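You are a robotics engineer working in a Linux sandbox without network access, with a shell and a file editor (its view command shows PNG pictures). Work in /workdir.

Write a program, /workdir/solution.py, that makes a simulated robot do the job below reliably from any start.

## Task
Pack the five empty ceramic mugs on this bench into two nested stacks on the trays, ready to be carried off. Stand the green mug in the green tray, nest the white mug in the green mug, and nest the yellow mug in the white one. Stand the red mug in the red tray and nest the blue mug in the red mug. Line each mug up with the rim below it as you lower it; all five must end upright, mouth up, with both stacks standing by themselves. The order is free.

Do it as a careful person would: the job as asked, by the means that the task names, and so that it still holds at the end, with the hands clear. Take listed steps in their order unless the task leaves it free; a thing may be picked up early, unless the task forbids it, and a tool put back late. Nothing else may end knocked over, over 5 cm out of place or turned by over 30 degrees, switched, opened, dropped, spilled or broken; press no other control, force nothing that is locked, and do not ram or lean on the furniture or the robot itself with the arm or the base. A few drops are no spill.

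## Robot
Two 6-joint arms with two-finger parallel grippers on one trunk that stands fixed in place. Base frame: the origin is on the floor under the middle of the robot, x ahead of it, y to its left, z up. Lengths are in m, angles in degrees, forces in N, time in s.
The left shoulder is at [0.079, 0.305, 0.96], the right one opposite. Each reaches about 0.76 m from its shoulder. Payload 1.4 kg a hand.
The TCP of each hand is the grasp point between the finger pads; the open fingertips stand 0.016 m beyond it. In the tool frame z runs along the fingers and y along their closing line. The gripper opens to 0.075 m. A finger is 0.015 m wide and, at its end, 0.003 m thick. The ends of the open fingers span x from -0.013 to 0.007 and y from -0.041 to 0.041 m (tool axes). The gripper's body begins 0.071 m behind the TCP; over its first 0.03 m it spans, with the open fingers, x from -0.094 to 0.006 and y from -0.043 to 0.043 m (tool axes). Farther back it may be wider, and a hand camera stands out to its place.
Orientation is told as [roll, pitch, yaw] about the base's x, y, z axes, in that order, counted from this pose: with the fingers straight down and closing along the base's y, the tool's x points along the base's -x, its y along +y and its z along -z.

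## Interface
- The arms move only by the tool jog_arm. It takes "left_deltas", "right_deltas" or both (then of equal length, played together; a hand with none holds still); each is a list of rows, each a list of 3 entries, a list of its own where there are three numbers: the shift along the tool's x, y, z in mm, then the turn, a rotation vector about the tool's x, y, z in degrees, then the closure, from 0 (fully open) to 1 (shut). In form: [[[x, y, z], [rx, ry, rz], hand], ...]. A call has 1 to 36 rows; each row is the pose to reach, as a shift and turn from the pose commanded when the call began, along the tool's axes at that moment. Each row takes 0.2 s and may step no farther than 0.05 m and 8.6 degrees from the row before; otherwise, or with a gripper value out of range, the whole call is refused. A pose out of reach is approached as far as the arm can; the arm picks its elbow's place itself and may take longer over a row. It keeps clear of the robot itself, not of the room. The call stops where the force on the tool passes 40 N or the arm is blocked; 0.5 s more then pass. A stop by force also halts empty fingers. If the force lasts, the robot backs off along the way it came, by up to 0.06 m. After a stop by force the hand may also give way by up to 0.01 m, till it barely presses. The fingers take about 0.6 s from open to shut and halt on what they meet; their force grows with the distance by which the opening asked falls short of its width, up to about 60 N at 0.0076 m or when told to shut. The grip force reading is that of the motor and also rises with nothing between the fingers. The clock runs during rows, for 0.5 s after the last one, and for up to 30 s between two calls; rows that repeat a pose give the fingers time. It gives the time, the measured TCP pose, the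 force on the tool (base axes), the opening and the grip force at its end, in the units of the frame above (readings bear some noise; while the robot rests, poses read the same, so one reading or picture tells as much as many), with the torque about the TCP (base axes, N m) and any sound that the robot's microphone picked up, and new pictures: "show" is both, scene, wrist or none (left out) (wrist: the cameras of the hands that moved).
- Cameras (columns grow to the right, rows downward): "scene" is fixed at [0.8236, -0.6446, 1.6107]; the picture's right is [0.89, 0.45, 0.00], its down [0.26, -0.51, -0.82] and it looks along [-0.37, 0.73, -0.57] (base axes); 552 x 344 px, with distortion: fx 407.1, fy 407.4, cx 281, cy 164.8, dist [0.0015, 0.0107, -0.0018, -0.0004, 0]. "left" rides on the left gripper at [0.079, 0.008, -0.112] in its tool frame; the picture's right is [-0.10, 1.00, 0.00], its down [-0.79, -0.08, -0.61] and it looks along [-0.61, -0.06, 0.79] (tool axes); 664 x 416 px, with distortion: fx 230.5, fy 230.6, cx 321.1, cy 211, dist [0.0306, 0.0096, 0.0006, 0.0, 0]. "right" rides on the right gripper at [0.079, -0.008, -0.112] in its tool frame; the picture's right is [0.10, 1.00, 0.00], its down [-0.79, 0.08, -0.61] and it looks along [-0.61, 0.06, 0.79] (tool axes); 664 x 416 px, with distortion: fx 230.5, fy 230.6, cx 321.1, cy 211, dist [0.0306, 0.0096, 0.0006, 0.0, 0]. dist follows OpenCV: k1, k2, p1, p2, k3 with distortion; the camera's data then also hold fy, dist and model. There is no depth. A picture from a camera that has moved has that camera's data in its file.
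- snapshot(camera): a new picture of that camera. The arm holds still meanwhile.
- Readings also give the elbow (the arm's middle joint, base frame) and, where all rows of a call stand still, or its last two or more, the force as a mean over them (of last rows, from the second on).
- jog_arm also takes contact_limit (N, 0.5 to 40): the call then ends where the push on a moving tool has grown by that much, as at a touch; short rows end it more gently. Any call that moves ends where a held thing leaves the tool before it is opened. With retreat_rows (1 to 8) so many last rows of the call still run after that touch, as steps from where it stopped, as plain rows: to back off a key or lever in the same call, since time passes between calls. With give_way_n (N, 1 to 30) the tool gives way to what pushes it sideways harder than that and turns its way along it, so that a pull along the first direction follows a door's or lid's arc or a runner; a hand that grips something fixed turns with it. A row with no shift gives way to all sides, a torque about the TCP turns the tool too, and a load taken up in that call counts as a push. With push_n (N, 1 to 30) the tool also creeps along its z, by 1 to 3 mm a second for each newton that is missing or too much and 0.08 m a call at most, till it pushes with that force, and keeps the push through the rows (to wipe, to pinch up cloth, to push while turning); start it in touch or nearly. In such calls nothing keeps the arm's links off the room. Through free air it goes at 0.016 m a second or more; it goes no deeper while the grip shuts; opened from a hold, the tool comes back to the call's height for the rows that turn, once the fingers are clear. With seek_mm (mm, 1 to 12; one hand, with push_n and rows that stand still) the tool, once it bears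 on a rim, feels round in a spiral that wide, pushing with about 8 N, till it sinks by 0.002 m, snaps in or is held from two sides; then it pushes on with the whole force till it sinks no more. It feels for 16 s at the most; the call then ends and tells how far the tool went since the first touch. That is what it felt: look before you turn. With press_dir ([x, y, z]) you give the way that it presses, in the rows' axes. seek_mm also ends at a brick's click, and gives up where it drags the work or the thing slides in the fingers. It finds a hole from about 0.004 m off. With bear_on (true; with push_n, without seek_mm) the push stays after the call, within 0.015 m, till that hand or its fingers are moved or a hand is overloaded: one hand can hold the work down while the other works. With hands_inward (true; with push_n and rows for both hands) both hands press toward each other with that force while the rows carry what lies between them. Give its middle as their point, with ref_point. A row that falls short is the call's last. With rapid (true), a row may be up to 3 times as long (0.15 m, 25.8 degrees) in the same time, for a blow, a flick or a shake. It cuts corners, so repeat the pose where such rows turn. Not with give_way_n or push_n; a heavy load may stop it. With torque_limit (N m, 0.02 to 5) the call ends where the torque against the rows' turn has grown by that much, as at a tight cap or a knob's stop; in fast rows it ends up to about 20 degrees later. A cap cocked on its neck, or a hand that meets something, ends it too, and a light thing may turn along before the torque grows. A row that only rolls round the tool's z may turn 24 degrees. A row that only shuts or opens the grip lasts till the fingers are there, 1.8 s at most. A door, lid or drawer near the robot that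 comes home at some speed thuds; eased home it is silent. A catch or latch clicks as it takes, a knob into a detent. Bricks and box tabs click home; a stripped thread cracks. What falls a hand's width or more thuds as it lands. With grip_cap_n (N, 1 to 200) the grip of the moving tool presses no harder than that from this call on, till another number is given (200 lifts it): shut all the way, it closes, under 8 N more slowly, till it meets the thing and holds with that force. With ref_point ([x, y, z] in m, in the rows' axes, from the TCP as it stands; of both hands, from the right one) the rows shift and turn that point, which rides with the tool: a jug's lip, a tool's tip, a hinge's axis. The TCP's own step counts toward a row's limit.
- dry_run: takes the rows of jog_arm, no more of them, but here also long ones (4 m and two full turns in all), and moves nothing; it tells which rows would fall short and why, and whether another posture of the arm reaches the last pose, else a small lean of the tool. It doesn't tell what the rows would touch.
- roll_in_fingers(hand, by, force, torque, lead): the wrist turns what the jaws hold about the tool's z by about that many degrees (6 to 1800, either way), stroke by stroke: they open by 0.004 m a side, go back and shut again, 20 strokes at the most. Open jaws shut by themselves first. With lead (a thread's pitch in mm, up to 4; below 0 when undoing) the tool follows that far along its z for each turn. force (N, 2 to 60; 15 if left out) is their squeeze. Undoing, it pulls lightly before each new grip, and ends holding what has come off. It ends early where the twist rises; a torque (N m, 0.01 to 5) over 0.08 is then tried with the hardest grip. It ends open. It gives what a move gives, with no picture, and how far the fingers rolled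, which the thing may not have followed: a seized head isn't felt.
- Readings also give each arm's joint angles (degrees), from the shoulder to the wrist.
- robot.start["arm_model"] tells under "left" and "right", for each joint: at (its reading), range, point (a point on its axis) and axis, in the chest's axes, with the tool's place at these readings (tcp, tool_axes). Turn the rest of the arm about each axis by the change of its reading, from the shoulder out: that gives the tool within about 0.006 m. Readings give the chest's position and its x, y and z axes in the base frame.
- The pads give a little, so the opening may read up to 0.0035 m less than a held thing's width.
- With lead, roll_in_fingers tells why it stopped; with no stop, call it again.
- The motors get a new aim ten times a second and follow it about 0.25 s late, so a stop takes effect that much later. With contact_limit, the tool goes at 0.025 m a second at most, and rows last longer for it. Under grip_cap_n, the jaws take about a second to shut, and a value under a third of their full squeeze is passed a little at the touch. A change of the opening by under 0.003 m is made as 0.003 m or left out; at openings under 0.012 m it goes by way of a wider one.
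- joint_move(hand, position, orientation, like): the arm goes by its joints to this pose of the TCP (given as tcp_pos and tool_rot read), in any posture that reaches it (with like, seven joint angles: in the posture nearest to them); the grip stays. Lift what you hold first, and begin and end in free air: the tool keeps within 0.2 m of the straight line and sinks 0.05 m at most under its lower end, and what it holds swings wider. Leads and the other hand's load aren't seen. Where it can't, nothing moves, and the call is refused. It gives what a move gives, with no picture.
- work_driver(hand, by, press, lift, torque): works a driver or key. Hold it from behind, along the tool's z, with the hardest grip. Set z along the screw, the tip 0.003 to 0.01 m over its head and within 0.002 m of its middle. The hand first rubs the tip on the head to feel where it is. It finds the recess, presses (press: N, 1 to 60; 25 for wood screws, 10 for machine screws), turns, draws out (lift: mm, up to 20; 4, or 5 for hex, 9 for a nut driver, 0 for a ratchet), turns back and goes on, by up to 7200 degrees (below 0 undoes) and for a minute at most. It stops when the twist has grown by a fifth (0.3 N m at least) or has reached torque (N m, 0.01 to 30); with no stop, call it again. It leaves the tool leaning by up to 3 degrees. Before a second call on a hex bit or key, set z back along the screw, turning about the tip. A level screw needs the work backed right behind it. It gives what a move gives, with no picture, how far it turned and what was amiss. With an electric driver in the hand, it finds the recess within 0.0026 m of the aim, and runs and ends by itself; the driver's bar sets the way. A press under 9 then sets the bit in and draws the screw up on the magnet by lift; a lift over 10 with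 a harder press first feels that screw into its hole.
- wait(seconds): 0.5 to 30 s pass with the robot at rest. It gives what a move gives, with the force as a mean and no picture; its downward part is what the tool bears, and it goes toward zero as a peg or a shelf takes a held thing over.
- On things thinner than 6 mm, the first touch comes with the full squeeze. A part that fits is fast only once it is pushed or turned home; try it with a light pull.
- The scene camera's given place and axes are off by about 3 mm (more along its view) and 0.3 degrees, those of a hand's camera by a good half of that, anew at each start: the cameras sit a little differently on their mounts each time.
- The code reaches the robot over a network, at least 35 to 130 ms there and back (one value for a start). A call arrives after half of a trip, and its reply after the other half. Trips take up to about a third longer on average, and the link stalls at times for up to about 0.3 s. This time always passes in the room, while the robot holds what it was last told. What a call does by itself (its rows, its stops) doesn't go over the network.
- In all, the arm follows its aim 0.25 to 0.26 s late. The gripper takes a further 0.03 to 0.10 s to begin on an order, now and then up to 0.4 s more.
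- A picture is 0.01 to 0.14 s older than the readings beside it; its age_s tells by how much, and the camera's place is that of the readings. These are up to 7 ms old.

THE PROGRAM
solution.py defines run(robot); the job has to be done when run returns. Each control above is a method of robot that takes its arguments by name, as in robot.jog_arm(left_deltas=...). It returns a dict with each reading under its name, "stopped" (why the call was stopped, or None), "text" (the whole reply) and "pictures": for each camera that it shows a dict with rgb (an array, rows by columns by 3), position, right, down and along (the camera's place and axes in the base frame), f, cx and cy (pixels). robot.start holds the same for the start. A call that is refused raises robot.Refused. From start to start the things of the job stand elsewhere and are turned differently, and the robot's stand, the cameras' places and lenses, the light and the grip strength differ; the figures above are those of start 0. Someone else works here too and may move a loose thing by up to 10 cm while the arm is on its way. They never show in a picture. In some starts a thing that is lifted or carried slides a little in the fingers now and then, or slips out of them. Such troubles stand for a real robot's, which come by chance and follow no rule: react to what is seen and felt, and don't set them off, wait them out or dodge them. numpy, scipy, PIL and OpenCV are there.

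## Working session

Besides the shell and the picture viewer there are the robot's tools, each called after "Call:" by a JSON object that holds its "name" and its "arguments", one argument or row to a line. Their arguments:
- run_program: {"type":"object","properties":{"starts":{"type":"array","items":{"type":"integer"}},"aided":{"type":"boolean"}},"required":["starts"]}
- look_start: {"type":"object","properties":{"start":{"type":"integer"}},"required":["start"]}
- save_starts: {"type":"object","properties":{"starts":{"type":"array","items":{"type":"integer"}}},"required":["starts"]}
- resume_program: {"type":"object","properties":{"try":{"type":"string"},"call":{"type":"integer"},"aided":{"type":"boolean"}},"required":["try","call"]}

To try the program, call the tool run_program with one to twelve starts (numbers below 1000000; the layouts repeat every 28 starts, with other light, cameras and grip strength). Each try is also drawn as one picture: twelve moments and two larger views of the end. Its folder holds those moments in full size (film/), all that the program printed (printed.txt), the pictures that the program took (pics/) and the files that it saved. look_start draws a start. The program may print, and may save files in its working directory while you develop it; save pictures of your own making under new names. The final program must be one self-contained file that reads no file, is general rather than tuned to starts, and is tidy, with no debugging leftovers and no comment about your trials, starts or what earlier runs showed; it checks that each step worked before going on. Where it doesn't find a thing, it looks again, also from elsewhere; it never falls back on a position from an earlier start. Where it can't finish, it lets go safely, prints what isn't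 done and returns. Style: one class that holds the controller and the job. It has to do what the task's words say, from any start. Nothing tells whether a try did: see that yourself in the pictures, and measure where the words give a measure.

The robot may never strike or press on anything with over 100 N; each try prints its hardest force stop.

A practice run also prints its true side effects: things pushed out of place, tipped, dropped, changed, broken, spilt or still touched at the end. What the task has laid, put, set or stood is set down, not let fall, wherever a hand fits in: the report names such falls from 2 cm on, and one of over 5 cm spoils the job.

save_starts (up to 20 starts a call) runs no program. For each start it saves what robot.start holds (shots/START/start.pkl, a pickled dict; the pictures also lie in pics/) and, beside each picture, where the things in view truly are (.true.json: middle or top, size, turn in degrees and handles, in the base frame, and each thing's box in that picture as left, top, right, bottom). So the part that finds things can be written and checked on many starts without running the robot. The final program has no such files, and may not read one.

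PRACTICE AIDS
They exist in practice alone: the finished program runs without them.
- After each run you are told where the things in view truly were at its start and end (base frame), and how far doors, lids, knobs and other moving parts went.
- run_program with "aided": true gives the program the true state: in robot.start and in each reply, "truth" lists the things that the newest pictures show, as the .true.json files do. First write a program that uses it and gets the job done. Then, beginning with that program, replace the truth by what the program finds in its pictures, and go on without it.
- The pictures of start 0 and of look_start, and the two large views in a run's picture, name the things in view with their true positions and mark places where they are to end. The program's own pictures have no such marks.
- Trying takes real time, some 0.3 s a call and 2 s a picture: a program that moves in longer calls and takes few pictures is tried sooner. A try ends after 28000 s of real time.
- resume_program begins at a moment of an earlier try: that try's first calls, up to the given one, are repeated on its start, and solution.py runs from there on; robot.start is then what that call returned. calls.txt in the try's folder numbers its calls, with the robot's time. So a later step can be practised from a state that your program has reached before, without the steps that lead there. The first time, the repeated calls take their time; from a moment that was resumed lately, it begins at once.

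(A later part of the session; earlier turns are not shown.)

```bash
cd /workdir && cat src/a_geometry.py src/b_vision.py
```

```text
"""Packs five mugs into two nested stacks on their trays.

The trays lie beyond the reach of a hand that points down, so each mug is carried by its handle,
with the hand pitched forward; a mug whose handle faces the wrong way is first turned by its rim.
The cameras find the things, measure how far each hand truly is from its readings, and line a
held mug up with the rim below it.

Lengths are in metres, angles in degrees. A pose is a 4 x 4 matrix in the base frame; most helpers
also take whole arrays of them. A mug's pose lies in the middle of its foot, with x to the handle.
"""
from itertools import product
from types import SimpleNamespace as Record

import cv2
import numpy as np
from scipy.spatial.transform import Rotation

# The job: each arm builds one stack, bottom first, in the tray of the bottom mug's colour.
STACKS = {'left': ('green', 'white', 'yellow'), 'right': ('red', 'blue')}

# The things.
BENCH = 0.88
MUG_HEIGHT, RIM_RADIUS, FOOT_RADIUS = 0.095, 0.0392, 0.0373
SEAT_DEPTH = 0.004
HANDLE = np.array([(0.047, 0, 0.081), (0.054, 0, 0.082), (0.062, 0, 0.079), (0.069, 0, 0.071),
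                   (0.073, 0, 0.060), (0.071, 0, 0.047), (0.066, 0, 0.037), (0.059, 0, 0.027),
                   (0.050, 0, 0.020)])
TRAY_HALF, TRAY_HEIGHT, TRAY_FLOOR, TRAY_WALL = np.array([0.11, 0.08]), 0.03, 0.0035, 0.006
MACHINE_HEIGHT = 0.19
WOOD_HUE = 24
PAINTS = {'red': (0.8, 0.1, 0.08), 'yellow': (0.85, 0.7, 0.05), 'green': (0.15, 0.5, 0.15),
          'blue': (0.15, 0.3, 0.7), 'white': (0.8, 0.76, 0.72)}

# The hand, in the tool's axes. A finger is a wedge with sections (z, least x, thickness).
FINGER = np.array([(0.017, -0.013, 0.003), (-0.012, -0.038, 0.008), (-0.068, -0.094, 0.026)])
PALM = np.array(list(product((-0.094, 0.006), (-0.047, 0.047), (-0.09, -0.068))))
CAMERA = np.array([0.084, 0, -0.118])
FULL_OPENING, OPEN = 0.075, 0.042
SOFTNESS = np.array([1.7, 1.8, 3.6, 14, 14, 14])  # joints' sag per metre of a mug's lever

X, Y, UP = np.eye(3)
DOWNWARD = np.diag([-1.0, 1.0, -1.0])


# ---------------------------------------------------------------- geometry

def length(vectors):
    return np.linalg.norm(vectors, axis=-1)


def unit(vectors):
    return vectors / (length(vectors)[..., None] + 1e-12)


def ramp(values, zero, one):
    return np.clip((values - zero) / (one - zero), 0, 1)


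def wrap(angles):
    return (angles + 180) % 360 - 180


def heading(vectors):
    return np.degrees(np.arctan2(vectors[..., 1], vectors[..., 0]))


def toward(angles):
    angles = np.radians(angles)
    return np.stack([np.cos(angles), np.sin(angles), 0 * angles], -1)


def turn(axis, angles=1.0):
    """Rotation matrices about an axis, by the angles times the axis' length."""
    vectors = np.radians(np.asarray(angles, float)[..., None] * axis)
    size = length(vectors)[..., None, None]
    skew = np.cross(np.eye(3), unit(vectors)[..., None, :])
    return np.eye(3) + np.sin(size) * skew + (1 - np.cos(size)) * skew @ skew


def turn_vector(matrices):
    return Rotation.from_matrix(matrices).as_rotvec(degrees=True)


def frame(position=np.zeros(3), axes=np.eye(3)):
    position = np.asarray(position, float)
    poses = np.zeros(np.broadcast_shapes(position.shape[:-1], axes.shape[:-2]) + (4, 4))
    poses[..., :3, :3], poses[..., :3, 3], poses[..., 3, 3] = axes, position, 1
    return poses


def upright(position, yaw):
    return frame(position, turn(UP, yaw))


def pitched(position, azimuth, pitch):
    """Tool poses with the closing line level and the fingers pitched from straight down."""
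    return frame(position, turn(UP, azimuth) @ turn(-Y, pitch) @ DOWNWARD)


def origin(poses):
    return poses[..., :3, 3]


def yaw_of(poses):
    return heading(poses[..., :3, 0])


def tilt_of(poses):
    return np.degrees(np.arccos(np.clip(poses[..., 2, 2], -1, 1)))


def shifted(poses, shift):
    return frame(shift) @ poses


def to_world(poses, points):
    return points @ np.swapaxes(poses[..., :3, :3], -1, -2) + origin(poses)[..., None, :]


def to_local(pose, points):
    return (points - origin(pose)) @ pose[:3, :3]


def grid(*ranges):
    """All combinations of the values, as one flat array for each range."""
    return [values.ravel() for values in np.meshgrid(*ranges, indexing='ij')]


def ring(radius, height, angles):
    return radius * toward(np.asarray(angles, float)) + height * UP


def outside(*excess):
    """Signed distance from a box-like solid, given how far a point lies beyond each face pair."""
    return (np.sqrt(sum(np.maximum(e, 0) ** 2 for e in excess))
            + np.minimum(np.maximum.reduce(excess), 0))


def gap_to_body(pose, points):
    x, y, z = np.moveaxis(to_local(pose, points), -1, 0)
    return outside(np.hypot(x, y) - RIM_RADIUS, abs(z - MUG_HEIGHT / 2) - MUG_HEIGHT / 2)


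def gap_to_handle(pose, points):
    x, y, z = np.moveaxis(to_local(pose, points), -1, 0)
    return outside(abs(x - 0.057) - 0.02, abs(y) - 0.007, abs(z - 0.051) - 0.035)


def gap_to_walls(pose, points):
    x, y, z = np.moveaxis(to_local(pose, points), -1, 0)
    across = outside(abs(x) - TRAY_HALF[0], abs(y) - TRAY_HALF[1])
    return outside(abs(across + TRAY_WALL / 2) - TRAY_WALL / 2, z - TRAY_HEIGHT)


MUG_SKIN = np.vstack([ring(RIM_RADIUS, z, np.arange(0, 360, 30)) for z in (0, 0.045, MUG_HEIGHT)]
                     + [(HANDLE - 0.05 * UP) * 1.07 + 0.05 * UP + y * Y for y in (-0.007, 0.007)])


# ---------------------------------------------------------------- the arms

def make_arm(name, model, chest):
    """Lengths and limits of one arm, from the robot's own model of it."""
    points, angles = np.array(model['point']) + chest, np.array(model['at'])
    tcp, axes = np.array(model['tcp']) + chest, np.array(model['tool_axes'])
    forearm = points[4] - points[3]
    arm = Record(
        name=name, moving=[0, 1, 3, 4, 5, 6], zero=np.array([0, 0, 0, 0, 90, 0]),
        base=np.array([*points[0, :2], points[1, 2]]), offset=length((points[1] - points[0])[:2]),
        upper=length(points[3] - points[1]), fore=length(forearm),
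        crank=angles[1] + angles[3] - np.degrees(np.arccos(unit(forearm)[2])),
        link=abs((points[5] - points[4]) @ np.cross(model['axis'][4], model['axis'][5])),
        hand=np.array([(tcp - points[6]) @ axes[0], 0, (tcp - points[5]) @ axes[2]]))
    signs = np.array([-1, 1, 1, 1, -1, -1] if name == 'left' else [1] * 6)
    limits = (np.array(model['range'])[arm.moving] - arm.zero[:, None]) * signs[:, None]
    arm.low, arm.high = limits.min(1), limits.max(1)
    return arm


def linkage(arm, joints):
    """Shoulder, elbow, wrist, the hand's pivot and the tool's pose at these joint angles."""
    yaw, lean, bend, nod, swing, roll = np.moveaxis(joints, -1, 0)

    def along(angle):
        angle = np.radians(angle)[..., None]
        return np.sin(angle) * toward(yaw) + np.cos(angle) * UP

    shoulder = arm.base + arm.offset * toward(yaw)
    elbow = shoulder + arm.upper * along(lean)
    wrist = elbow + arm.fore * along(lean + bend - arm.crank)
    pivot = wrist + arm.link * along(lean + bend + nod)
    axes = (turn(UP, yaw) @ turn(Y, lean + bend + nod - 180) @ turn(-X, swing) @ DOWNWARD
            @ turn(UP, roll))
    return shoulder, elbow, wrist, pivot, frame(pivot + axes @ arm.hand, axes)


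def tool_pose(arm, joints):
    return linkage(arm, joints)[-1]


def solve(arm, poses):
    """Joint angles for tool poses; beyond its reach the arm comes out stretched."""
    axes = poses[..., :3, :3]
    pivot = origin(poses) - axes @ arm.hand - arm.base
    yaw = heading(pivot)
    ahead, aside = ((toward(a)[..., None, :] @ axes)[..., 0, :] for a in (yaw, yaw + 90))
    pitch = np.arctan2(ahead[..., 2], axes[..., 2, 2]) % (2 * np.pi)
    swing = -np.arcsin(np.clip(aside[..., 2], -1, 1))
    roll = np.arctan2(aside[..., 0], aside[..., 1])
    out = length(pivot[..., :2]) - arm.offset - arm.link * np.sin(pitch)
    rise = pivot[..., 2] - arm.link * np.cos(pitch)
    cosine = (out ** 2 + rise ** 2 - arm.upper ** 2 - arm.fore ** 2) / (2 * arm.upper * arm.fore)
    fold = np.arccos(np.clip(cosine, -1, 1))
    lean = np.arctan2(out, rise) - np.arctan2(arm.fore * np.sin(fold),
                                              arm.upper + arm.fore * np.cos(fold))
    bend = fold + np.radians(arm.crank)
    return np.degrees(np.stack([np.radians(yaw), lean, bend, pitch - lean - bend, swing, roll], -1))


def slack(arm, poses):
    """How many degrees the poses leave to the nearest joint limit or to a stretched elbow."""
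    joints = solve(arm, poses)
    return np.minimum(np.minimum(joints - arm.low, arm.high - joints).min(-1) - 4,
                      (joints[..., 2] - arm.crank - 14) / 2)


def sag(arm, joints, centre):
    """How far the joints give under a mug whose centre lies there in the tool's axes."""
    nudged = tool_pose(arm, joints[..., None, :] + 0.01 * np.eye(7, 6))
    heights = to_world(nudged, centre[None])[..., 0, 2]
    return -SOFTNESS * np.degrees(heights[..., :6] - heights[..., 6:]) / 0.01


def finger_corners(opening, sections):
    return np.array([[[(x, side * (opening / 2 + y), z) for x in (back, 0.006) for y in (0, thick)]
                      for z, back, thick in sections] for side in (-1, 1)])


def rods(arm, joints):
    """The arm, from the shoulder to the hand's camera, as rods: one end, other end, radius."""
    shoulder, elbow, wrist, pivot, pose = linkage(arm, joints)
    side = toward(joints[..., 0] + 90)
    crank = elbow + 0.06 * np.cross(unit(wrist - elbow), side) + 0.015 * unit(wrist - elbow)
    crest = pivot + 0.07 * np.cross(unit(pivot - wrist), side) - 0.012 * unit(pivot - wrist)
    motor, stem, camera = np.moveaxis(
        to_world(pose, np.array([(-0.044, 0, -0.11), (-0.02, 0, -0.125), CAMERA])), -2, 0)
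    return [(shoulder, elbow, 0.04), (elbow, crank, 0.04), (crank, wrist, 0.038),
            (wrist, pivot, 0.035), (pivot, crest, 0.038), (pivot, motor, 0.034),
            (stem, camera, 0.007), (camera, camera, 0.017)]


def arm_skin(arm, joints, opening):
    """Balls (centres, radii) that fill the hand and the forearm."""
    heights = np.linspace(FINGER[-1, 0], FINGER[0, 0], 6)
    corners = finger_corners(opening, np.stack(
        [np.interp(heights, FINGER[::-1, 0], column) for column in FINGER[::-1].T], 1))
    middles = (corners[:, :, 1] + corners[:, :, 3]) / 2
    hand = np.vstack([corners.reshape(-1, 3), middles.reshape(-1, 3), PALM])
    centres, radii = [to_world(tool_pose(arm, joints), hand)], [np.zeros(len(hand))]
    shares = np.linspace(0, 1, 4)[:, None]
    for start, end, radius in rods(arm, joints)[2:]:
        centres.append(start[..., None, :] + shares * (end - start)[..., None, :])
        radii.append(np.full(len(shares), radius))
    return np.concatenate(centres, -2), np.concatenate(radii)


def gap_to_rod(start, end, radius, points):
    share = np.clip((points - start) @ (end - start) / (length(end - start) ** 2 + 1e-9), 0, 1)
    return length(points - start - share[..., None] * (end - start)) - radius
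# ---------------------------------------------------------------- pictures

def colour_maps(rgb):
    """For each colour, how much every pixel looks like it (0 to 1)."""
    smooth = cv2.cvtColor(cv2.GaussianBlur(rgb, (0, 0), 0.7), cv2.COLOR_RGB2HSV)
    hue, saturation, value = np.moveaxis(smooth, -1, 0)
    aside = saturation * np.sin(np.radians(hue - WOOD_HUE))

    def shade(middle, near, far):
        return ramp(abs(wrap(hue - middle)), far, near) * ramp(value, 0.04, 0.09)

    return {'red': shade(0, 18, 26) * ramp(aside, -0.09, -0.16) * ramp(saturation, 0.35, 0.5),
            'yellow': shade(46, 14, 22) * ramp(aside, 0.11, 0.18) * ramp(saturation, 0.35, 0.5),
            'green': shade(120, 42, 54) * ramp(saturation, 0.16, 0.3),
            'blue': shade(235, 35, 60) * ramp(saturation, 0.14, 0.3),
            'white': ramp(saturation, 0.48, 0.24) * ramp(value, 0.16, 0.3),
            'wood': shade(WOOD_HUE, 10, 16) * ramp(saturation, 0.2, 0.3) * ramp(value, 0.1, 0.16)}


def make_view(picture):
    axes = np.array([picture['right'], picture['down'], picture['along']]).T
    rgb = picture['rgb'].astype(np.float32) / 255
    return Record(pose=frame(picture['position'], Rotation.from_matrix(axes).as_matrix()),
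                  focal=np.array([picture['f'], picture.get('fy', picture['f'])]),
                  centre=np.array([picture['cx'], picture['cy']]),
                  distortion=picture.get('dist', np.zeros(5)), rgb=rgb, maps=colour_maps(rgb),
                  strays={}, free_depth=np.full(rgb.shape[:2], 9, np.float32))


def to_pixels(view, local):
    """Where points that are given in the camera's axes appear in its picture."""
    x, y = np.moveaxis(np.clip(local[..., :2] / np.maximum(local[..., 2:], 1e-4), -3, 3), -1, 0)
    k1, k2, p1, p2, k3 = view.distortion
    r = x * x + y * y
    gain = 1 + r * (k1 + r * (k2 + r * k3))
    return view.centre + view.focal * np.stack([x * gain + 2 * p1 * x * y + p2 * (r + 2 * x * x),
                                                y * gain + 2 * p2 * x * y + p1 * (r + 2 * y * y)], -1)


def project(view, points):
    return to_pixels(view, to_local(view.pose, points))


def sample(image, pixels):
    table = pixels.reshape(len(pixels), -1, 2).astype(np.float32)
    values = cv2.remap(image, table, None, cv2.INTER_LINEAR)
    return values.reshape(pixels.shape[:-1] + image.shape[2:])


def probe(view, points):
    """The points' pixels, and whether each is in the picture and not behind the robot."""
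    local = to_local(view.pose, points)
    pixels = to_pixels(view, local)
    return pixels, (local[..., 2] > 0.02) & (sample(view.free_depth, pixels) > local[..., 2])


def silhouette(view, corners, margin):
    """Ones where a convex solid appears in the picture, and so many pixels around it."""
    patch = np.zeros_like(view.free_depth)
    cv2.fillConvexPoly(patch, cv2.convexHull(project(view, corners).round().astype(np.int32)), 1)
    return cv2.dilate(patch, np.ones((2 * margin + 1, 2 * margin + 1)))


def cover(view, corners):
    """Marks what a convex part of the robot hides in the picture."""
    depth = np.float32(to_local(view.pose, corners)[:, 2].min())
    if depth > 0.015:
        view.free_depth[(silhouette(view, corners, 2) > 0) & (view.free_depth > depth)] = depth


# Probes of a mug that is seen from +x: on its body, beside and below it, and in its mouth.
ON_BODY = np.vstack([ring(0.037, z, (-55, -25, 25, 55)) for z in (0.012, 0.035, 0.06, 0.083)])
OFF_BODY = np.vstack([ring(0.047, z, (-90, 90)) for z in (0.015, 0.04, 0.065, 0.088)]
                     + [ring(0.047, -0.006, (-30, 0, 30)), ring(0.047, 0.104, (150, 180, 210))])
IN_MOUTH = ring(0.018, MUG_HEIGHT, (45, 135, 225, 315))

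# Probes of a tray: along each wall, and the way in which that wall faces.
WALL_NORMALS = np.repeat(toward(np.arange(0, 360, 90)), 7, 0)
WALL_POINTS = (WALL_NORMALS + np.tile(np.linspace(-0.85, 0.85, 7), 4)[:, None]
               * np.cross(UP, WALL_NORMALS)) * [*TRAY_HALF, 0]


def mug_probes(poses, eye):
    """Points that show a mug's colour, points that do not, and points that show its inside."""
    sight = ((eye - origin(poses))[:, None] @ poses[:, :3, :3])[:, 0] - MUG_HEIGHT * UP
    facing = poses @ upright(np.zeros(3), heading(sight))
    return [to_world(facing, points) for points in (ON_BODY, OFF_BODY, IN_MOUTH)] + [unit(sight)[:, 2]]


def tray_probes(poses, eye):
    """Points just inside and just outside a tray's outline."""
    walls, normals = to_world(poses, WALL_POINTS), WALL_NORMALS @ np.swapaxes(poses[:, :3, :3], 1, 2)
    far = (((eye - walls) * normals).sum(-1) < 0)[..., None]
    edge, outward = walls + far * TRAY_HEIGHT * UP, 0.003 * (normals + np.where(far, UP, -UP))
    return edge - outward, edge + outward, edge[:, :1], np.zeros(len(poses))


def likeness(view, thing, probes):
    """How well the picture shows the thing at its probes: 1 at best, 0 where it is not in view."""
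    def mean(image, points):
        pixels, seen = probe(view, points)
        return (sample(image, pixels) * seen).mean(1), seen.mean(1)

    inside, around, mouth, steepness = probes
    own = view.maps[thing.colour]
    on, seen = mean(own, inside)
    if thing.probes is tray_probes:
        return on - 0.3 * (seen - on) - 1.2 * mean(own, around)[0]
    stray = view.strays.get(thing.colour, own)
    pale, mouth_seen = mean(view.maps['white'] - (own if thing.colour != 'white' else 0), mouth)
    return (mean(stray, inside)[0] - 1.2 * mean(stray, around)[0]
            - 0.3 * ramp(steepness, 0.97, 0.85) * (seen - on)
            + 0.45 * ramp(steepness, 0.15, 0.35) * np.minimum(pale - 0.5 * mouth_seen, 0))


def discount(view, tray):
    """Notes how much of a tray's colour shows apart from the tray itself."""
    corners = np.array(list(product(*zip(-TRAY_HALF, TRAY_HALF), (0, TRAY_HEIGHT))))
    beside = 1 - 0.85 * silhouette(view, to_world(tray.pose, corners), 2)
    view.strays[tray.colour] = view.maps[tray.colour] * beside


def match(views, thing, poses):
    return sum(likeness(view, thing, thing.probes(poses, origin(view.pose))) for view in views)


def register(view, things, span):
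    """Turns a camera, by up to that many degrees, till its picture shows the things in place."""
    for steps in (np.linspace(-span, span, 13), np.linspace(-span, span, 7) / 6):
        turns = turn(np.stack(grid(steps, steps, steps[::3] / 2), 1))
        back = view.pose @ np.linalg.inv(frame(axes=turns)) @ np.linalg.inv(view.pose)
        scores = -0.02 * length(turn_vector(turns)) / span
        for thing in things:
            *groups, steepness = thing.probes(thing.pose[None], origin(view.pose))
            scores += likeness(view, thing, [to_world(back, g[0]) for g in groups] + [steepness])
        view.pose = view.pose @ frame(axes=turns[scores.argmax()])


def handle_votes(view, mug, yaws, hidden):
    """For each way the handle might point, how much of it shows there: a band of the mug's colour
    that stands out from what lies at both of its sides."""
    poses = frame(origin(mug.pose), turn(UP, yaws))
    points = to_world(poses, HANDLE)
    sight = unit(origin(view.pose) - points)
    across = unit(np.cross(np.gradient(points, axis=1), sight))
    half = np.hypot(0.0045, 0.006 * (across * poses[:, None, :3, 1]).sum(-1))
    pixels, seen = probe(view, points)
    edge = project(view, points + half[..., None] * across) - pixels
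    ways = np.linspace(0.005, 0.12, 16)[:, None, None, None]
    seen &= (gap_to_body(mug.pose, points + ways * sight).min(0) > 0) & ~hidden(view, points, mug)
    tones, paint, band = np.sqrt(view.rgb), unit(np.sqrt(PAINTS[mug.colour])), 0
    for shift in (-1, 0, 1):
        middle = pixels + shift * (0.15 * edge + 0.6 * unit(edge))
        inner, outer = (np.array([sample(tones, middle + side * way) for side in (-1, 1)])
                        for way in (0.7 * edge - unit(edge), 1.2 * edge + 1.7 * unit(edge)))
        tinted = (length(unit(outer) - paint) - length(unit(inner) - paint)).min(0)
        own = np.maximum(sample(view.maps[mug.colour], middle), ramp(tinted, 0.015, 0.07))
        alike = ramp(unit(outer - inner).prod(0).sum(-1), 0, 0.6)
        band = np.maximum(band, own * alike * ramp(length(outer - inner).min(0), 0.025, 0.12))
    before_body = gap_to_body(mug.pose, points - ways * sight).min(0) < 0.003
    return ((band - np.where(before_body, 0.2, 0.3)) * seen).mean(1)


SIDE, FOOT, LIP, GLAZE = range(4)


def mug_outline(pose, eye):
    """Points on the edges that a camera sees of a mug, their outward normals and their kinds."""
    eye = to_local(pose, eye)
    heights = np.linspace(0.008, 0.088, 17)
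    radii = np.interp(heights, (0, 0.05), (FOOT_RADIUS, RIM_RADIUS))
    edges = []
    for side in (-1, 1):
        out = toward(heading(eye) + side * np.degrees(np.arccos(radii / max(length(eye[:2]), 0.04))))
        edges.append((out * radii[:, None] + heights[:, None] * UP, out, SIDE))
    out = toward(heading(eye) + np.arange(-175, 180, 10))
    for kind, radius, height, fillet in ((FOOT, FOOT_RADIUS - 0.004, 0.004, 0.004),
                                         (LIP, RIM_RADIUS - 0.002, MUG_HEIGHT - 0.002, 0.002),
                                         (GLAZE, 0.0385, 0.0938, 0)):
        centres = out * radius + height * UP
        level, above = ((eye - centres) * out).sum(1), eye[2] - height
        normals = unit(abs(level)[:, None] * UP - (above * np.sign(level))[:, None] * out)
        normals *= -1 if kind == FOOT else 1
        outer = (level > 0) & (above > 0.08 * level) if kind == GLAZE else (normals * out).sum(1) > 0
        shows = outer & (abs(normals[:, 2]) > 0.3)
        edges.append(((centres + fillet * normals)[shows], normals[shows], kind))
    points, normals = (np.vstack([edge[i] for edge in edges]) for i in (0, 1))
    kinds = np.concatenate([np.full(len(edge[0]), edge[2]) for edge in edges])
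    return to_world(pose, points), normals @ pose[:3, :3].T, kinds


def find_edges(view, mug, reach, hidden):
    """Seeks a mug's edges within so many pixels of where they are expected.

    Gives the expected points, how a shift of each would move it across its edge (pixels per
    metre), how far off the edge was found (pixels), and how clear it was (0 to 1).
    """
    points, normals, kinds = mug_outline(mug.pose, origin(view.pose))
    pixels = project(view, points)
    rates = (project(view, points[:, None] + 1e-4 * np.eye(3)) - pixels[:, None]) / 1e-4
    along = unit(np.einsum('ni,nij->nj', np.cross(normals, points - origin(view.pose)), rates))
    across = along[:, ::-1] * [1, -1]
    across *= np.sign(np.einsum('ni,nij,nj->n', normals, rates, across))[:, None]
    steps = np.arange(-reach - 2.5, reach + 2.6, 0.5)
    lines = pixels[:, None] + steps[:, None] * across[:, None]
    rgb = sum(sample(view.rgb, lines + k * along[:, None]) for k in (-1, 0, 1)) / 3
    change = (rgb[:, 2:] - rgb[:, :-2])[:, 4:-4]
    own, pale = (sample(view.maps[colour], lines) for colour in (mug.colour, 'white'))
    depth = to_local(view.pose, points)[:, 2:]
    free = sample(view.free_depth, lines) > depth
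    # From above, the far lip is a thin white line against whatever lies behind it.
    white_lip = ((kinds == LIP) & (to_local(mug.pose, origin(view.pose))[2] > MUG_HEIGHT))[:, None]
    strength = np.where(white_lip, np.maximum(-change.sum(2) / 3 ** 0.5, 0), length(change))
    fitting = np.where(white_lip, np.maximum(pale[:, 4:-6], 0.5),
                       own[:, 1:-9] * (1 - 0.6 * own[:, 9:-1]))
    peak = np.zeros(strength.shape, bool)
    peak[:, 1:-1] = (strength[:, 1:-1] >= strength[:, :-2]) & (strength[:, 1:-1] >= strength[:, 2:])
    steps = steps[5:-5]
    score = (np.sqrt(strength) * fitting * peak * free[:, 3:-7] * free[:, 7:-3]
             * np.exp(-0.5 * (steps / reach) ** 2))
    rows, best = np.arange(len(points)), np.clip(score.argmax(1), 1, len(steps) - 2)
    before, at, after = (strength[rows, best + k] for k in (-1, 0, 1))
    offsets = steps[best] + np.clip((before - after) / np.minimum(before - 2 * at + after, -1e-6),
                                    -1, 1) / 4
    clarity = ramp(score[rows, best], 0.06, 0.25) * ~hidden(view, points, mug) * (depth[:, 0] > 0.05)
    if mug.colour == 'white':
        clarity *= kinds != GLAZE
    return points, np.einsum('nj,nij->ni', across, rates), offsets, clarity


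def leeway(level, vertical=1e-5, tilt=1e-3, spin=1e-3):
    """How far a fit may shift a camera or a mug, and how far it may turn it."""
    return np.array([level, level, vertical, tilt, tilt, spin])


FIXED = leeway(1e-5)


def fit_edges(views, mugs, hidden, reaches=(8, 6, 4, 3, 2, 2), cameras_too=True):
    """Shifts and turns cameras and mugs, each as far as its leeway allows, till the edges agree.
    Notes for each mug how many points of its edges were found where they belong."""
    parts = views + mugs
    stiffness = np.concatenate([view.leeway if cameras_too else FIXED for view in views]
                               + [mug.leeway for mug in mugs]) ** -2.0
    moved = np.zeros(stiffness.size)
    for reach in reaches:
        blocks, sightings = [], []
        for (i, view), (j, mug) in product(enumerate(views), enumerate(mugs, len(views))):
            points, rates, offsets, clarity = find_edges(view, mug, reach, hidden)
            slopes = np.zeros((len(points), len(parts), 6))
            for index, sign in ((i, -1), (j, 1)):
                levers = np.radians(points - origin(parts[index].pose))
                slopes[:, index] = sign * np.hstack([rates, np.cross(levers, rates)])
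            blocks.append((slopes.reshape(len(points), -1), offsets, clarity))
            sightings.append((view, mug, (clarity * (abs(offsets) < 1)).sum()))
        slopes, offsets, clarity = (np.concatenate(column) for column in zip(*blocks))
        step = np.zeros_like(moved)
        for scale in reach / np.array([1, 2, 4, 4, 4]):
            weights = clarity / (1 + ((offsets - slopes @ step) / scale) ** 2) ** 2 / (reach / 2) ** 2
            step = np.linalg.solve(slopes.T @ (slopes * weights[:, None]) + np.diag(stiffness),
                                   slopes.T @ (weights * offsets) - stiffness * moved)
        moved += step
        for part, change in zip(parts, step.reshape(-1, 6)):
            part.pose = frame(origin(part.pose) + change[:3], turn(change[3:]) @ part.pose[:3, :3])
    for part in parts:
        part.edges = sum(count for *pair, count in sightings if any(p is part for p in pair))
```

```bash
cd /workdir && cat src/c_packer.py
```

```text
# ---------------------------------------------------------------- grasps and paths

def handle_grasp(pitch):
    """The tool's pose in a mug's axes when it holds the handle."""
    return pitched([0.069, 0, 0.065], 180, pitch)


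def rim_grasp(azimuth, side, pitch):
    """The tool's pose in a mug's axes when it pinches the wall at the mug's left or right."""
    position = 0.037 * toward(azimuth + 90 * side) - 0.007 * toward(azimuth) + 0.088 * UP
    return pitched(position, azimuth, pitch)


def eased(count):
    return (1 - np.cos(np.pi * np.arange(1, count + 1) / count)) / 2


def distance(start, goal):
    """The way and the angle between poses."""
    trace = (start[..., :3, :3] * goal[..., :3, :3]).sum((-1, -2))
    return length(origin(goal) - origin(start)), np.degrees(np.arccos(np.clip(trace / 2 - 0.5, -1, 1)))


def line(start, goal, step):
    """Poses along a straight line, slow at both ends."""
    way, angle = distance(start, goal)
    shares = eased(2 + int(max(way, angle / 220) / step))
    return frame(origin(start) + shares[:, None] * (origin(goal) - origin(start)),
                 turn(turn_vector(goal[:3, :3] @ start[:3, :3].T), shares) @ start[:3, :3])


def crowding(room):
    """The cost of having only so much room; too little is ruled out."""
    return np.where(room > 0.007, 3e4 * np.maximum(0.028 - room, 0) ** 2, np.inf)


# ---------------------------------------------------------------- the controller and the job

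class MugPacker:
    """Looks, plans and moves both arms till the stacks stand. A step that fails raises a
    RuntimeError; the job then puts down what it holds, looks again and tries anew."""

    def __init__(self, robot):
        self.robot, self.readings = robot, dict(robot.start)
        self.arms, self.mugs, self.trays = {}, {}, {}
        for name, colours in STACKS.items():
            arm = make_arm(name, robot.start['arm_model'][name], robot.start['chest position'])
            arm.bias = np.zeros(6)  # true joint angles less their readings
            arm.opening, arm.load, arm.held, arm.grip = OPEN, 0.0, None, np.eye(4)
            self.arms[name] = arm
            self.adopt_reading(arm)
            below = self.trays[colours[0]] = Record(colour=colours[0], probes=tray_probes, pose=None)
            for level, colour in enumerate(colours):
                below = self.mugs[colour] = Record(
                    colour=colour, probes=mug_probes, pose=None, arm=arm, below=below, level=level,
                    placed=False, turns=0, failures=0, votes=0.0, edges=0.0)
        self.scene_pose = None
        self.front, self.machine, self.spots = 1.0, np.ones(2), None

    # ------------------------------------------------------------ moving

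    def other(self, arm):
        return self.arms['left' if arm.name == 'right' else 'right']

    def reading(self, arm):
        angles = Rotation.from_euler('xyz', self.readings[arm.name + '_tool_rot'], degrees=True)
        return frame(self.readings[arm.name + '_tcp_pos'], angles.as_matrix() @ DOWNWARD)

    def joints(self, arm):
        return solve(arm, self.reading(arm)) + arm.bias

    def hand(self, arm):
        return tool_pose(arm, self.joints(arm))

    def aim(self, arm):
        return tool_pose(arm, arm.wanted + arm.bias)

    def width(self, arm):
        return self.readings[arm.name + '_gripper_width']

    def droop(self, arm, joints):
        return sag(arm, joints, to_world(arm.grip, np.array([[0.004, 0, MUG_HEIGHT / 2]]))[0])

    def adopt_reading(self, arm):
        """Takes the measured pose as the commanded one, as the robot does after a stop."""
        arm.command, arm.trim = solve(arm, self.reading(arm)), np.zeros(6)
        arm.wanted = arm.command + arm.load * self.droop(arm, arm.command)

    def play(self, arm, joints, load=None):
        """Runs through true joint angles, and makes up for the sag as the load goes to its new value."""
        loads = np.linspace(arm.load, arm.load if load is None else load, len(joints) + 1)[1:, None]
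        wanted = joints - arm.bias
        trims = arm.trim * (loads / arm.load if arm.load else np.ones_like(loads))
        rows = [arm.command]
        for command in wanted - loads * self.droop(arm, wanted) - trims:
            way, angle = distance(tool_pose(arm, rows[-1]), tool_pose(arm, command))
            rows += list(np.linspace(rows[-1], command, 2 + int(max(way / 0.045, angle / 7.8)))[1:])
        arm.wanted, arm.load, arm.trim = wanted[-1], loads[-1, 0], trims[-1]
        for first in range(1, len(rows), 36):
            chunk = np.array(rows[first:first + 36])
            steps = np.linalg.inv(tool_pose(arm, arm.command)) @ tool_pose(arm, chunk)
            deltas = [[(1000 * origin(step)).tolist(), turn_vector(step[:3, :3]).tolist(),
                       1 - arm.opening / FULL_OPENING] for step in steps]
            reply = self.robot.jog_arm(**{arm.name + '_deltas': deltas})
            self.readings.update(reply)
            arm.command = chunk[-1]
            if reply['stopped']:
                if arm.held and self.width(arm) < 0.002:
                    arm.load = 0.0
                self.adopt_reading(arm)
                raise RuntimeError(reply['stopped'])

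    def slide(self, arm, goal, step=0.015):
        self.play(arm, solve(arm, line(self.aim(arm), goal, step)))

    def reach(self, arm, goal):
        """Goes straight to a pose, then makes up what the joints' friction has kept from it."""
        self.slide(arm, goal, 0.012)
        for _ in range(3):
            miss, _ = distance(self.hand(arm), goal)
            if miss > 0.02:
                raise RuntimeError('something holds the hand back')
            if miss < 0.002:
                break
            arm.trim = arm.trim + self.joints(arm) - solve(arm, goal)
            self.play(arm, solve(arm, goal[None]))

    def sink(self, arm, goal):
        """Comes down onto a pose with every joint on the same side of its friction each time, so
        that the miss of one descent tells the correction for the next."""
        joints = solve(arm, goal)
        lead = solve(arm, shifted(goal, 0.022 * UP)) - joints
        lead = np.where(abs(lead) > 0.15, np.sign(lead), [1, 1, 1, 1, -1, 1]) * np.maximum(abs(lead), 1.4)
        for _ in range(4):
            self.play(arm, joints + np.array([0.6, 1, 1, 0.8, 0.55, 0.35, 0.2, 0.08, 0, 0])[:, None] * lead)
            miss = self.joints(arm) - joints
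            arm.trim, arm.wanted = arm.trim + miss, arm.wanted + miss
            if length((origin(self.hand(arm) @ arm.grip) - origin(goal @ arm.grip)) * [1, 1, 0.3]) < 0.0008:
                break

    def hold_still(self, arm, rows, load=None):
        self.play(arm, np.tile(arm.wanted + arm.bias, (rows, 1)), load)

    def set_fingers(self, arm, opening):
        arm.opening = opening
        self.hold_still(arm, 3)

    def travel(self, arm, goal):
        """Goes to a pose on the best of many paths that rise, draw back, swing and come in."""
        ends = np.array([self.aim(arm), goal])
        arms_way = origin(ends) - arm.base
        angles, radii, heights = heading(arms_way), length(arms_way[:, :2]), origin(ends)[:, 2]
        axes = turn(UP, -angles) @ ends[:, :3, :3]
        twist = turn_vector(axes[1] @ axes[0].T)

        def poses(stations):
            angle, radius, height, share = np.moveaxis(stations, -1, 0)
            position = arm.base * [1, 1, 0] + radius[..., None] * toward(angle) + height[..., None] * UP
            return frame(position, turn(UP, angle) @ turn(twist, share) @ axes[0])

        paths = set()
        for height, radius, rise, early in product(
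                BENCH + np.array([0, 0.12, 0.15, 0.18, 0.22, 0.26, 0.31]), (1, 0.5, 0.43, 0.36),
                (0, 1), (0,) if arm.held else (0, 0.5)):
            top, near = np.maximum(heights, height), np.minimum(radii, radius)
            if rise:
                top = np.maximum(top, heights.max())
            paths.add(((angles[0], radii[0], heights[0], 0),
                       (angles[0], radii[0], heights[0] + rise * (top[0] - heights[0]), 0),
                       (angles[0], near[0], top[0], early), (angles[1], near[1], top[1], 1 - early),
                       (angles[1], radii[1], heights[1] + rise * (top[1] - heights[1]), 1),
                       (angles[1], radii[1], heights[1], 1)))
        paths = np.array(sorted(paths))
        ways, turns = distance(poses(paths[:, :-1]), poses(paths[:, 1:]))
        legs = np.maximum(ways, turns / 220)
        least = min(0.02, self.room(arm, ends).min())
        best = (np.inf, None, None)
        for index in np.argsort(legs.sum(1)):
            if 10 * legs[index].sum() > best[0]:
                break
            marks = np.r_[0, np.cumsum(legs[index] + 1e-9)]
            spots = np.linspace(0, marks[-1], 3 + int(marks[-1] / 0.012))
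            track = poses(np.stack([np.interp(spots, marks, row) for row in paths[index].T], 1))
            if slack(arm, track).min() < min(0, slack(arm, ends).min()) - 0.5:
                continue
            room = self.room(arm, track)
            cost = (10 * marks[-1] + 400 * (least - min(room.min(), least))
                    + 10 * np.maximum(0.035 - room, 0).sum())
            if arm.held:
                cost += 30 * np.maximum(self.front + 0.07 - origin(track @ arm.grip)[:, 0], 0).sum()
            if room.min() > min(least, 0.01) - 0.003 and cost < best[0]:
                best = (cost, paths[index], legs[index])
        if best[1] is None:
            raise RuntimeError('no free path')
        _, path, legs = best
        stations = [path[:1]]
        for start, end, leg in zip(path, path[1:], legs):
            if leg > 1e-4:
                shares = eased(2 + int(leg / (0.018 if arm.held else 0.026)))
                stations.append(start + shares[:, None] * (end - start))
        arm.trim = np.zeros(6)
        self.play(arm, solve(arm, poses(np.vstack(stations))))

    # ------------------------------------------------------------ room

    def gaps(self, points, ignore=()):
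        """How far the points are from the furniture, the trays and the mugs."""
        x, y, z = np.moveaxis(points, -1, 0)
        gaps = [outside(self.machine[0] - x, self.machine[1] - y, z - BENCH - MACHINE_HEIGHT)]
        if 'bench' not in ignore:
            gaps += [outside(self.front - x, z - BENCH), outside(x - 0.19, z - 0.9)]
        gaps += [gap_to_walls(tray.pose, points) for tray in self.trays.values()
                 if tray.pose is not None]
        for mug in self.mugs.values():
            if mug.colour not in ignore and mug.pose is not None:
                gaps += [gap_to_body(mug.pose, points), gap_to_handle(mug.pose, points)]
        return np.minimum.reduce(gaps)

    def mug_room(self, mug, poses):
        """The room round a mug at these poses, leaving out what it would stand on."""
        ignore = ['bench', mug.colour]
        if mug.level and origin(poses)[..., 2].min() > BENCH + MUG_HEIGHT / 2:
            ignore.append(mug.below.colour)
        return self.gaps(to_world(poses, MUG_SKIN), ignore).min(-1)

    def room(self, arm, poses, ignore=()):
        """The room round an arm, and round what it holds unless that is ignored, at these poses."""
        laden = arm.held and arm.held.colour not in ignore
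        centres, radii = arm_skin(arm, solve(arm, poses), self.width(arm) if laden else OPEN)
        if laden:
            ignore = [*ignore, arm.held.colour]
            centres = np.concatenate([centres, to_world(poses @ arm.grip, MUG_SKIN)], -2)
            radii = np.r_[radii, np.zeros(len(MUG_SKIN))]
        room = (self.gaps(centres, ignore) - radii).min(-1)
        for rod in rods(self.other(arm), self.joints(self.other(arm))):
            room = np.minimum(room, (gap_to_rod(*rod, centres[..., ::3, :]) - radii[::3]).min(-1) - 0.03)
        camera = to_world(poses, CAMERA[None])[..., 0, :]
        return np.minimum(room, length((camera - arm.base)[..., :2]) - 0.11)

    def effort(self, arm, poses, ignore=(), rise=0.02):
        """The cost of working at these tool poses and a little above; infinite where it can't be."""
        spare = np.minimum(slack(arm, poses), slack(arm, shifted(poses, rise * UP)))
        swing = abs(solve(arm, poses)[..., 4])
        costs = np.where(spare > 0, 0.08 * np.maximum(10 - spare, 0) ** 2 + (swing / 40) ** 2, np.inf)
        able = np.isfinite(costs)
        if able.any():
            costs[able] += crowding(self.room(arm, poses[able], ignore))
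        return costs

    def doorways(self, arm, mug, poses, by_handle):
        """For each grasp, the best pose to come from or to draw back to, and its cost."""
        back = -unit(poses[..., :3, 2] * [1, 1, 0])
        ways = [(0.02, 0.045), (0.045, 0.005)] if by_handle else [(0.004, 0.047)]
        doors = np.array([shifted(poses, far * back + high * UP) for far, high in ways])
        costs = self.effort(arm, doors, [mug.colour], 0)
        best = costs.argmin(0)
        return doors[best, np.arange(len(poses))], costs.min(0)

    def grasp_costs(self, arm, mug, poses, by_handle, rise=0.03):
        costs = self.effort(arm, poses, [mug.colour], rise)
        able = np.isfinite(costs)
        if able.any():
            costs[able] += self.doorways(arm, mug, poses[able], by_handle)[1] / 2
        return costs

    # ------------------------------------------------------------ planning

    def seat(self, mug):
        """Where the foot of a mug belongs in the mug below it."""
        return to_world(mug.below.pose, np.array([[0, 0, MUG_HEIGHT - SEAT_DEPTH]]))[0]

    def tray_spots(self, mug):
        """Spots in the tray, and their costs: near its middle, but within reach for the top mug."""
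        x, y = grid(np.arange(-0.056, 0.057, 0.007), np.arange(-0.021, 0.022, 0.007))
        spots = to_world(mug.below.pose, np.stack([x, y, np.full_like(x, TRAY_FLOOR)], 1))
        top = (len(STACKS[mug.arm.name]) - 1) * (MUG_HEIGHT - SEAT_DEPTH) + 0.035
        pitches = np.arange(60, 89.0)
        tops = upright(spots + top * UP, heading(mug.arm.base - spots))[:, None] @ handle_grasp(pitches)
        needed = np.where(slack(mug.arm, tops) > 4, pitches, 150).min(1)
        return spots, 100 * np.hypot(x, y) + 0.6 * (needed - 60)

    def plan_placing(self, mug, grasps):
        """For each grasp, the best pose of the mug in its place, and the cost."""
        arm = mug.arm
        spots, costs = (self.seat(mug)[None], np.zeros(1)) if mug.level else self.tray_spots(mug)
        index, swerve = grid(np.arange(len(spots)), np.arange(-48, 49, 6))
        targets = upright(spots[index], heading(arm.base - spots[index]) + swerve)
        costs = costs[index] + crowding(self.mug_room(mug, targets) + 0.002) / 3
        results = []
        for grasp in grasps:
            rough = np.where(slack(arm, shifted(targets @ grasp, 0.035 * UP)) > 0, costs, np.inf)
            few = np.argsort(rough + (swerve / 40) ** 2)[:60]
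            few = np.union1d(few, np.argsort(rough)[:60])
            totals = rough[few] + self.grasp_costs(arm, mug, targets[few] @ grasp, True, 0.035)
            results.append((targets[few[totals.argmin()]], totals.min()))
        return [np.array(column) for column in zip(*results)]

    def bench_costs(self, mug, goals):
        """The cost of standing a mug at these poses on the bench, outside the trays."""
        spots = origin(goals)
        costs = crowding(self.mug_room(mug, goals) - 0.005) + 15 * length(spots - origin(mug.pose))
        for tray in self.trays.values():
            costs[(abs(to_local(tray.pose, spots)[:, :2]) < TRAY_HALF).all(1)] = np.inf
        return np.where(spots[:, 0] > self.front + 0.055, costs, np.inf)

    def plan_turn(self, arm, mug, grasps, later):
        """A rim grasp, and a pose on the bench at which the mug offers its handle to its own arm."""
        spots = np.vstack([origin(mug.pose) * [1, 1, 0] + BENCH * UP,
                           self.spots[length(self.spots - origin(mug.pose)) < 0.3]])
        index, swerve = grid(np.arange(len(spots)), np.arange(-180, 180, 15))
        goals = upright(spots[index], heading(mug.arm.base - spots[index]) + swerve)
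        costs = self.bench_costs(mug, goals)
        afterwards = 60 + abs(swerve) / 4 + 60 * length(spots[index] - mug.arm.base)
        offered = np.isfinite(costs) & (abs(swerve) <= 60)
        for choice in np.argsort(later)[:2]:
            direct = self.grasp_costs(mug.arm, mug, goals[offered] @ grasps[choice], True)
            afterwards[offered] = np.minimum(afterwards[offered], direct + later[choice] - later.min())
        costs = costs + afterwards
        goals, costs = goals[np.isfinite(costs)], costs[np.isfinite(costs)]

        azimuth, side, pitch = grid(np.arange(-180, 180, 10), (-1, 1), np.arange(15, 56, 10))
        beside_handle = abs(wrap(azimuth + 90 * side)) >= 40
        pinches = rim_grasp(azimuth, side, pitch)[beside_handle]
        picking = (self.grasp_costs(arm, mug, mug.pose @ pinches, False)
                   + ((pitch[beside_handle] - 28) / 15) ** 2)
        pinches, picking = pinches[np.isfinite(picking)], picking[np.isfinite(picking)]
        if not len(pinches) or not len(goals):
            return None
        poses = goals[:, None] @ pinches
        totals = np.where(slack(arm, poses) > 2, costs[:, None] + picking, np.inf)
        totals += (solve(arm, poses)[..., 4] / 40) ** 2
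        goal, pinch = np.unravel_index(np.argsort(totals, None)[:400], totals.shape)
        totals = totals[goal, pinch] + self.grasp_costs(arm, mug, poses[goal, pinch], False)
        best = totals.argmin()
        if np.isfinite(totals[best]):
            return Record(arm=arm, grasp=pinches[pinch[best]], goal=goals[goal[best]], by_handle=False)
        return None


    def plan(self, mug):
        """A mug's next carry: by the handle to its place if that is easy, else a turn by the rim."""
        pitches = np.arange(45, 86, 5)
        grasps = handle_grasp(pitches)
        goals, later = self.plan_placing(mug, grasps)
        later = later + ((pitches - 57) / 8) ** 2
        if not np.isfinite(later).any():
            raise RuntimeError('its place cannot be reached')
        totals = later + self.grasp_costs(mug.arm, mug, mug.pose @ grasps, True)
        best = totals.argmin()
        if totals[best] > later.min() + 22 + 20 * mug.turns:
            for arm in (mug.arm, self.other(mug.arm)):
                plan = self.plan_turn(arm, mug, grasps, later)
                if plan:
                    return plan
        if not np.isfinite(totals[best]):
            raise RuntimeError('there is no room to take it')
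        return Record(arm=mug.arm, grasp=grasps[best], goal=goals[best], by_handle=True)
```

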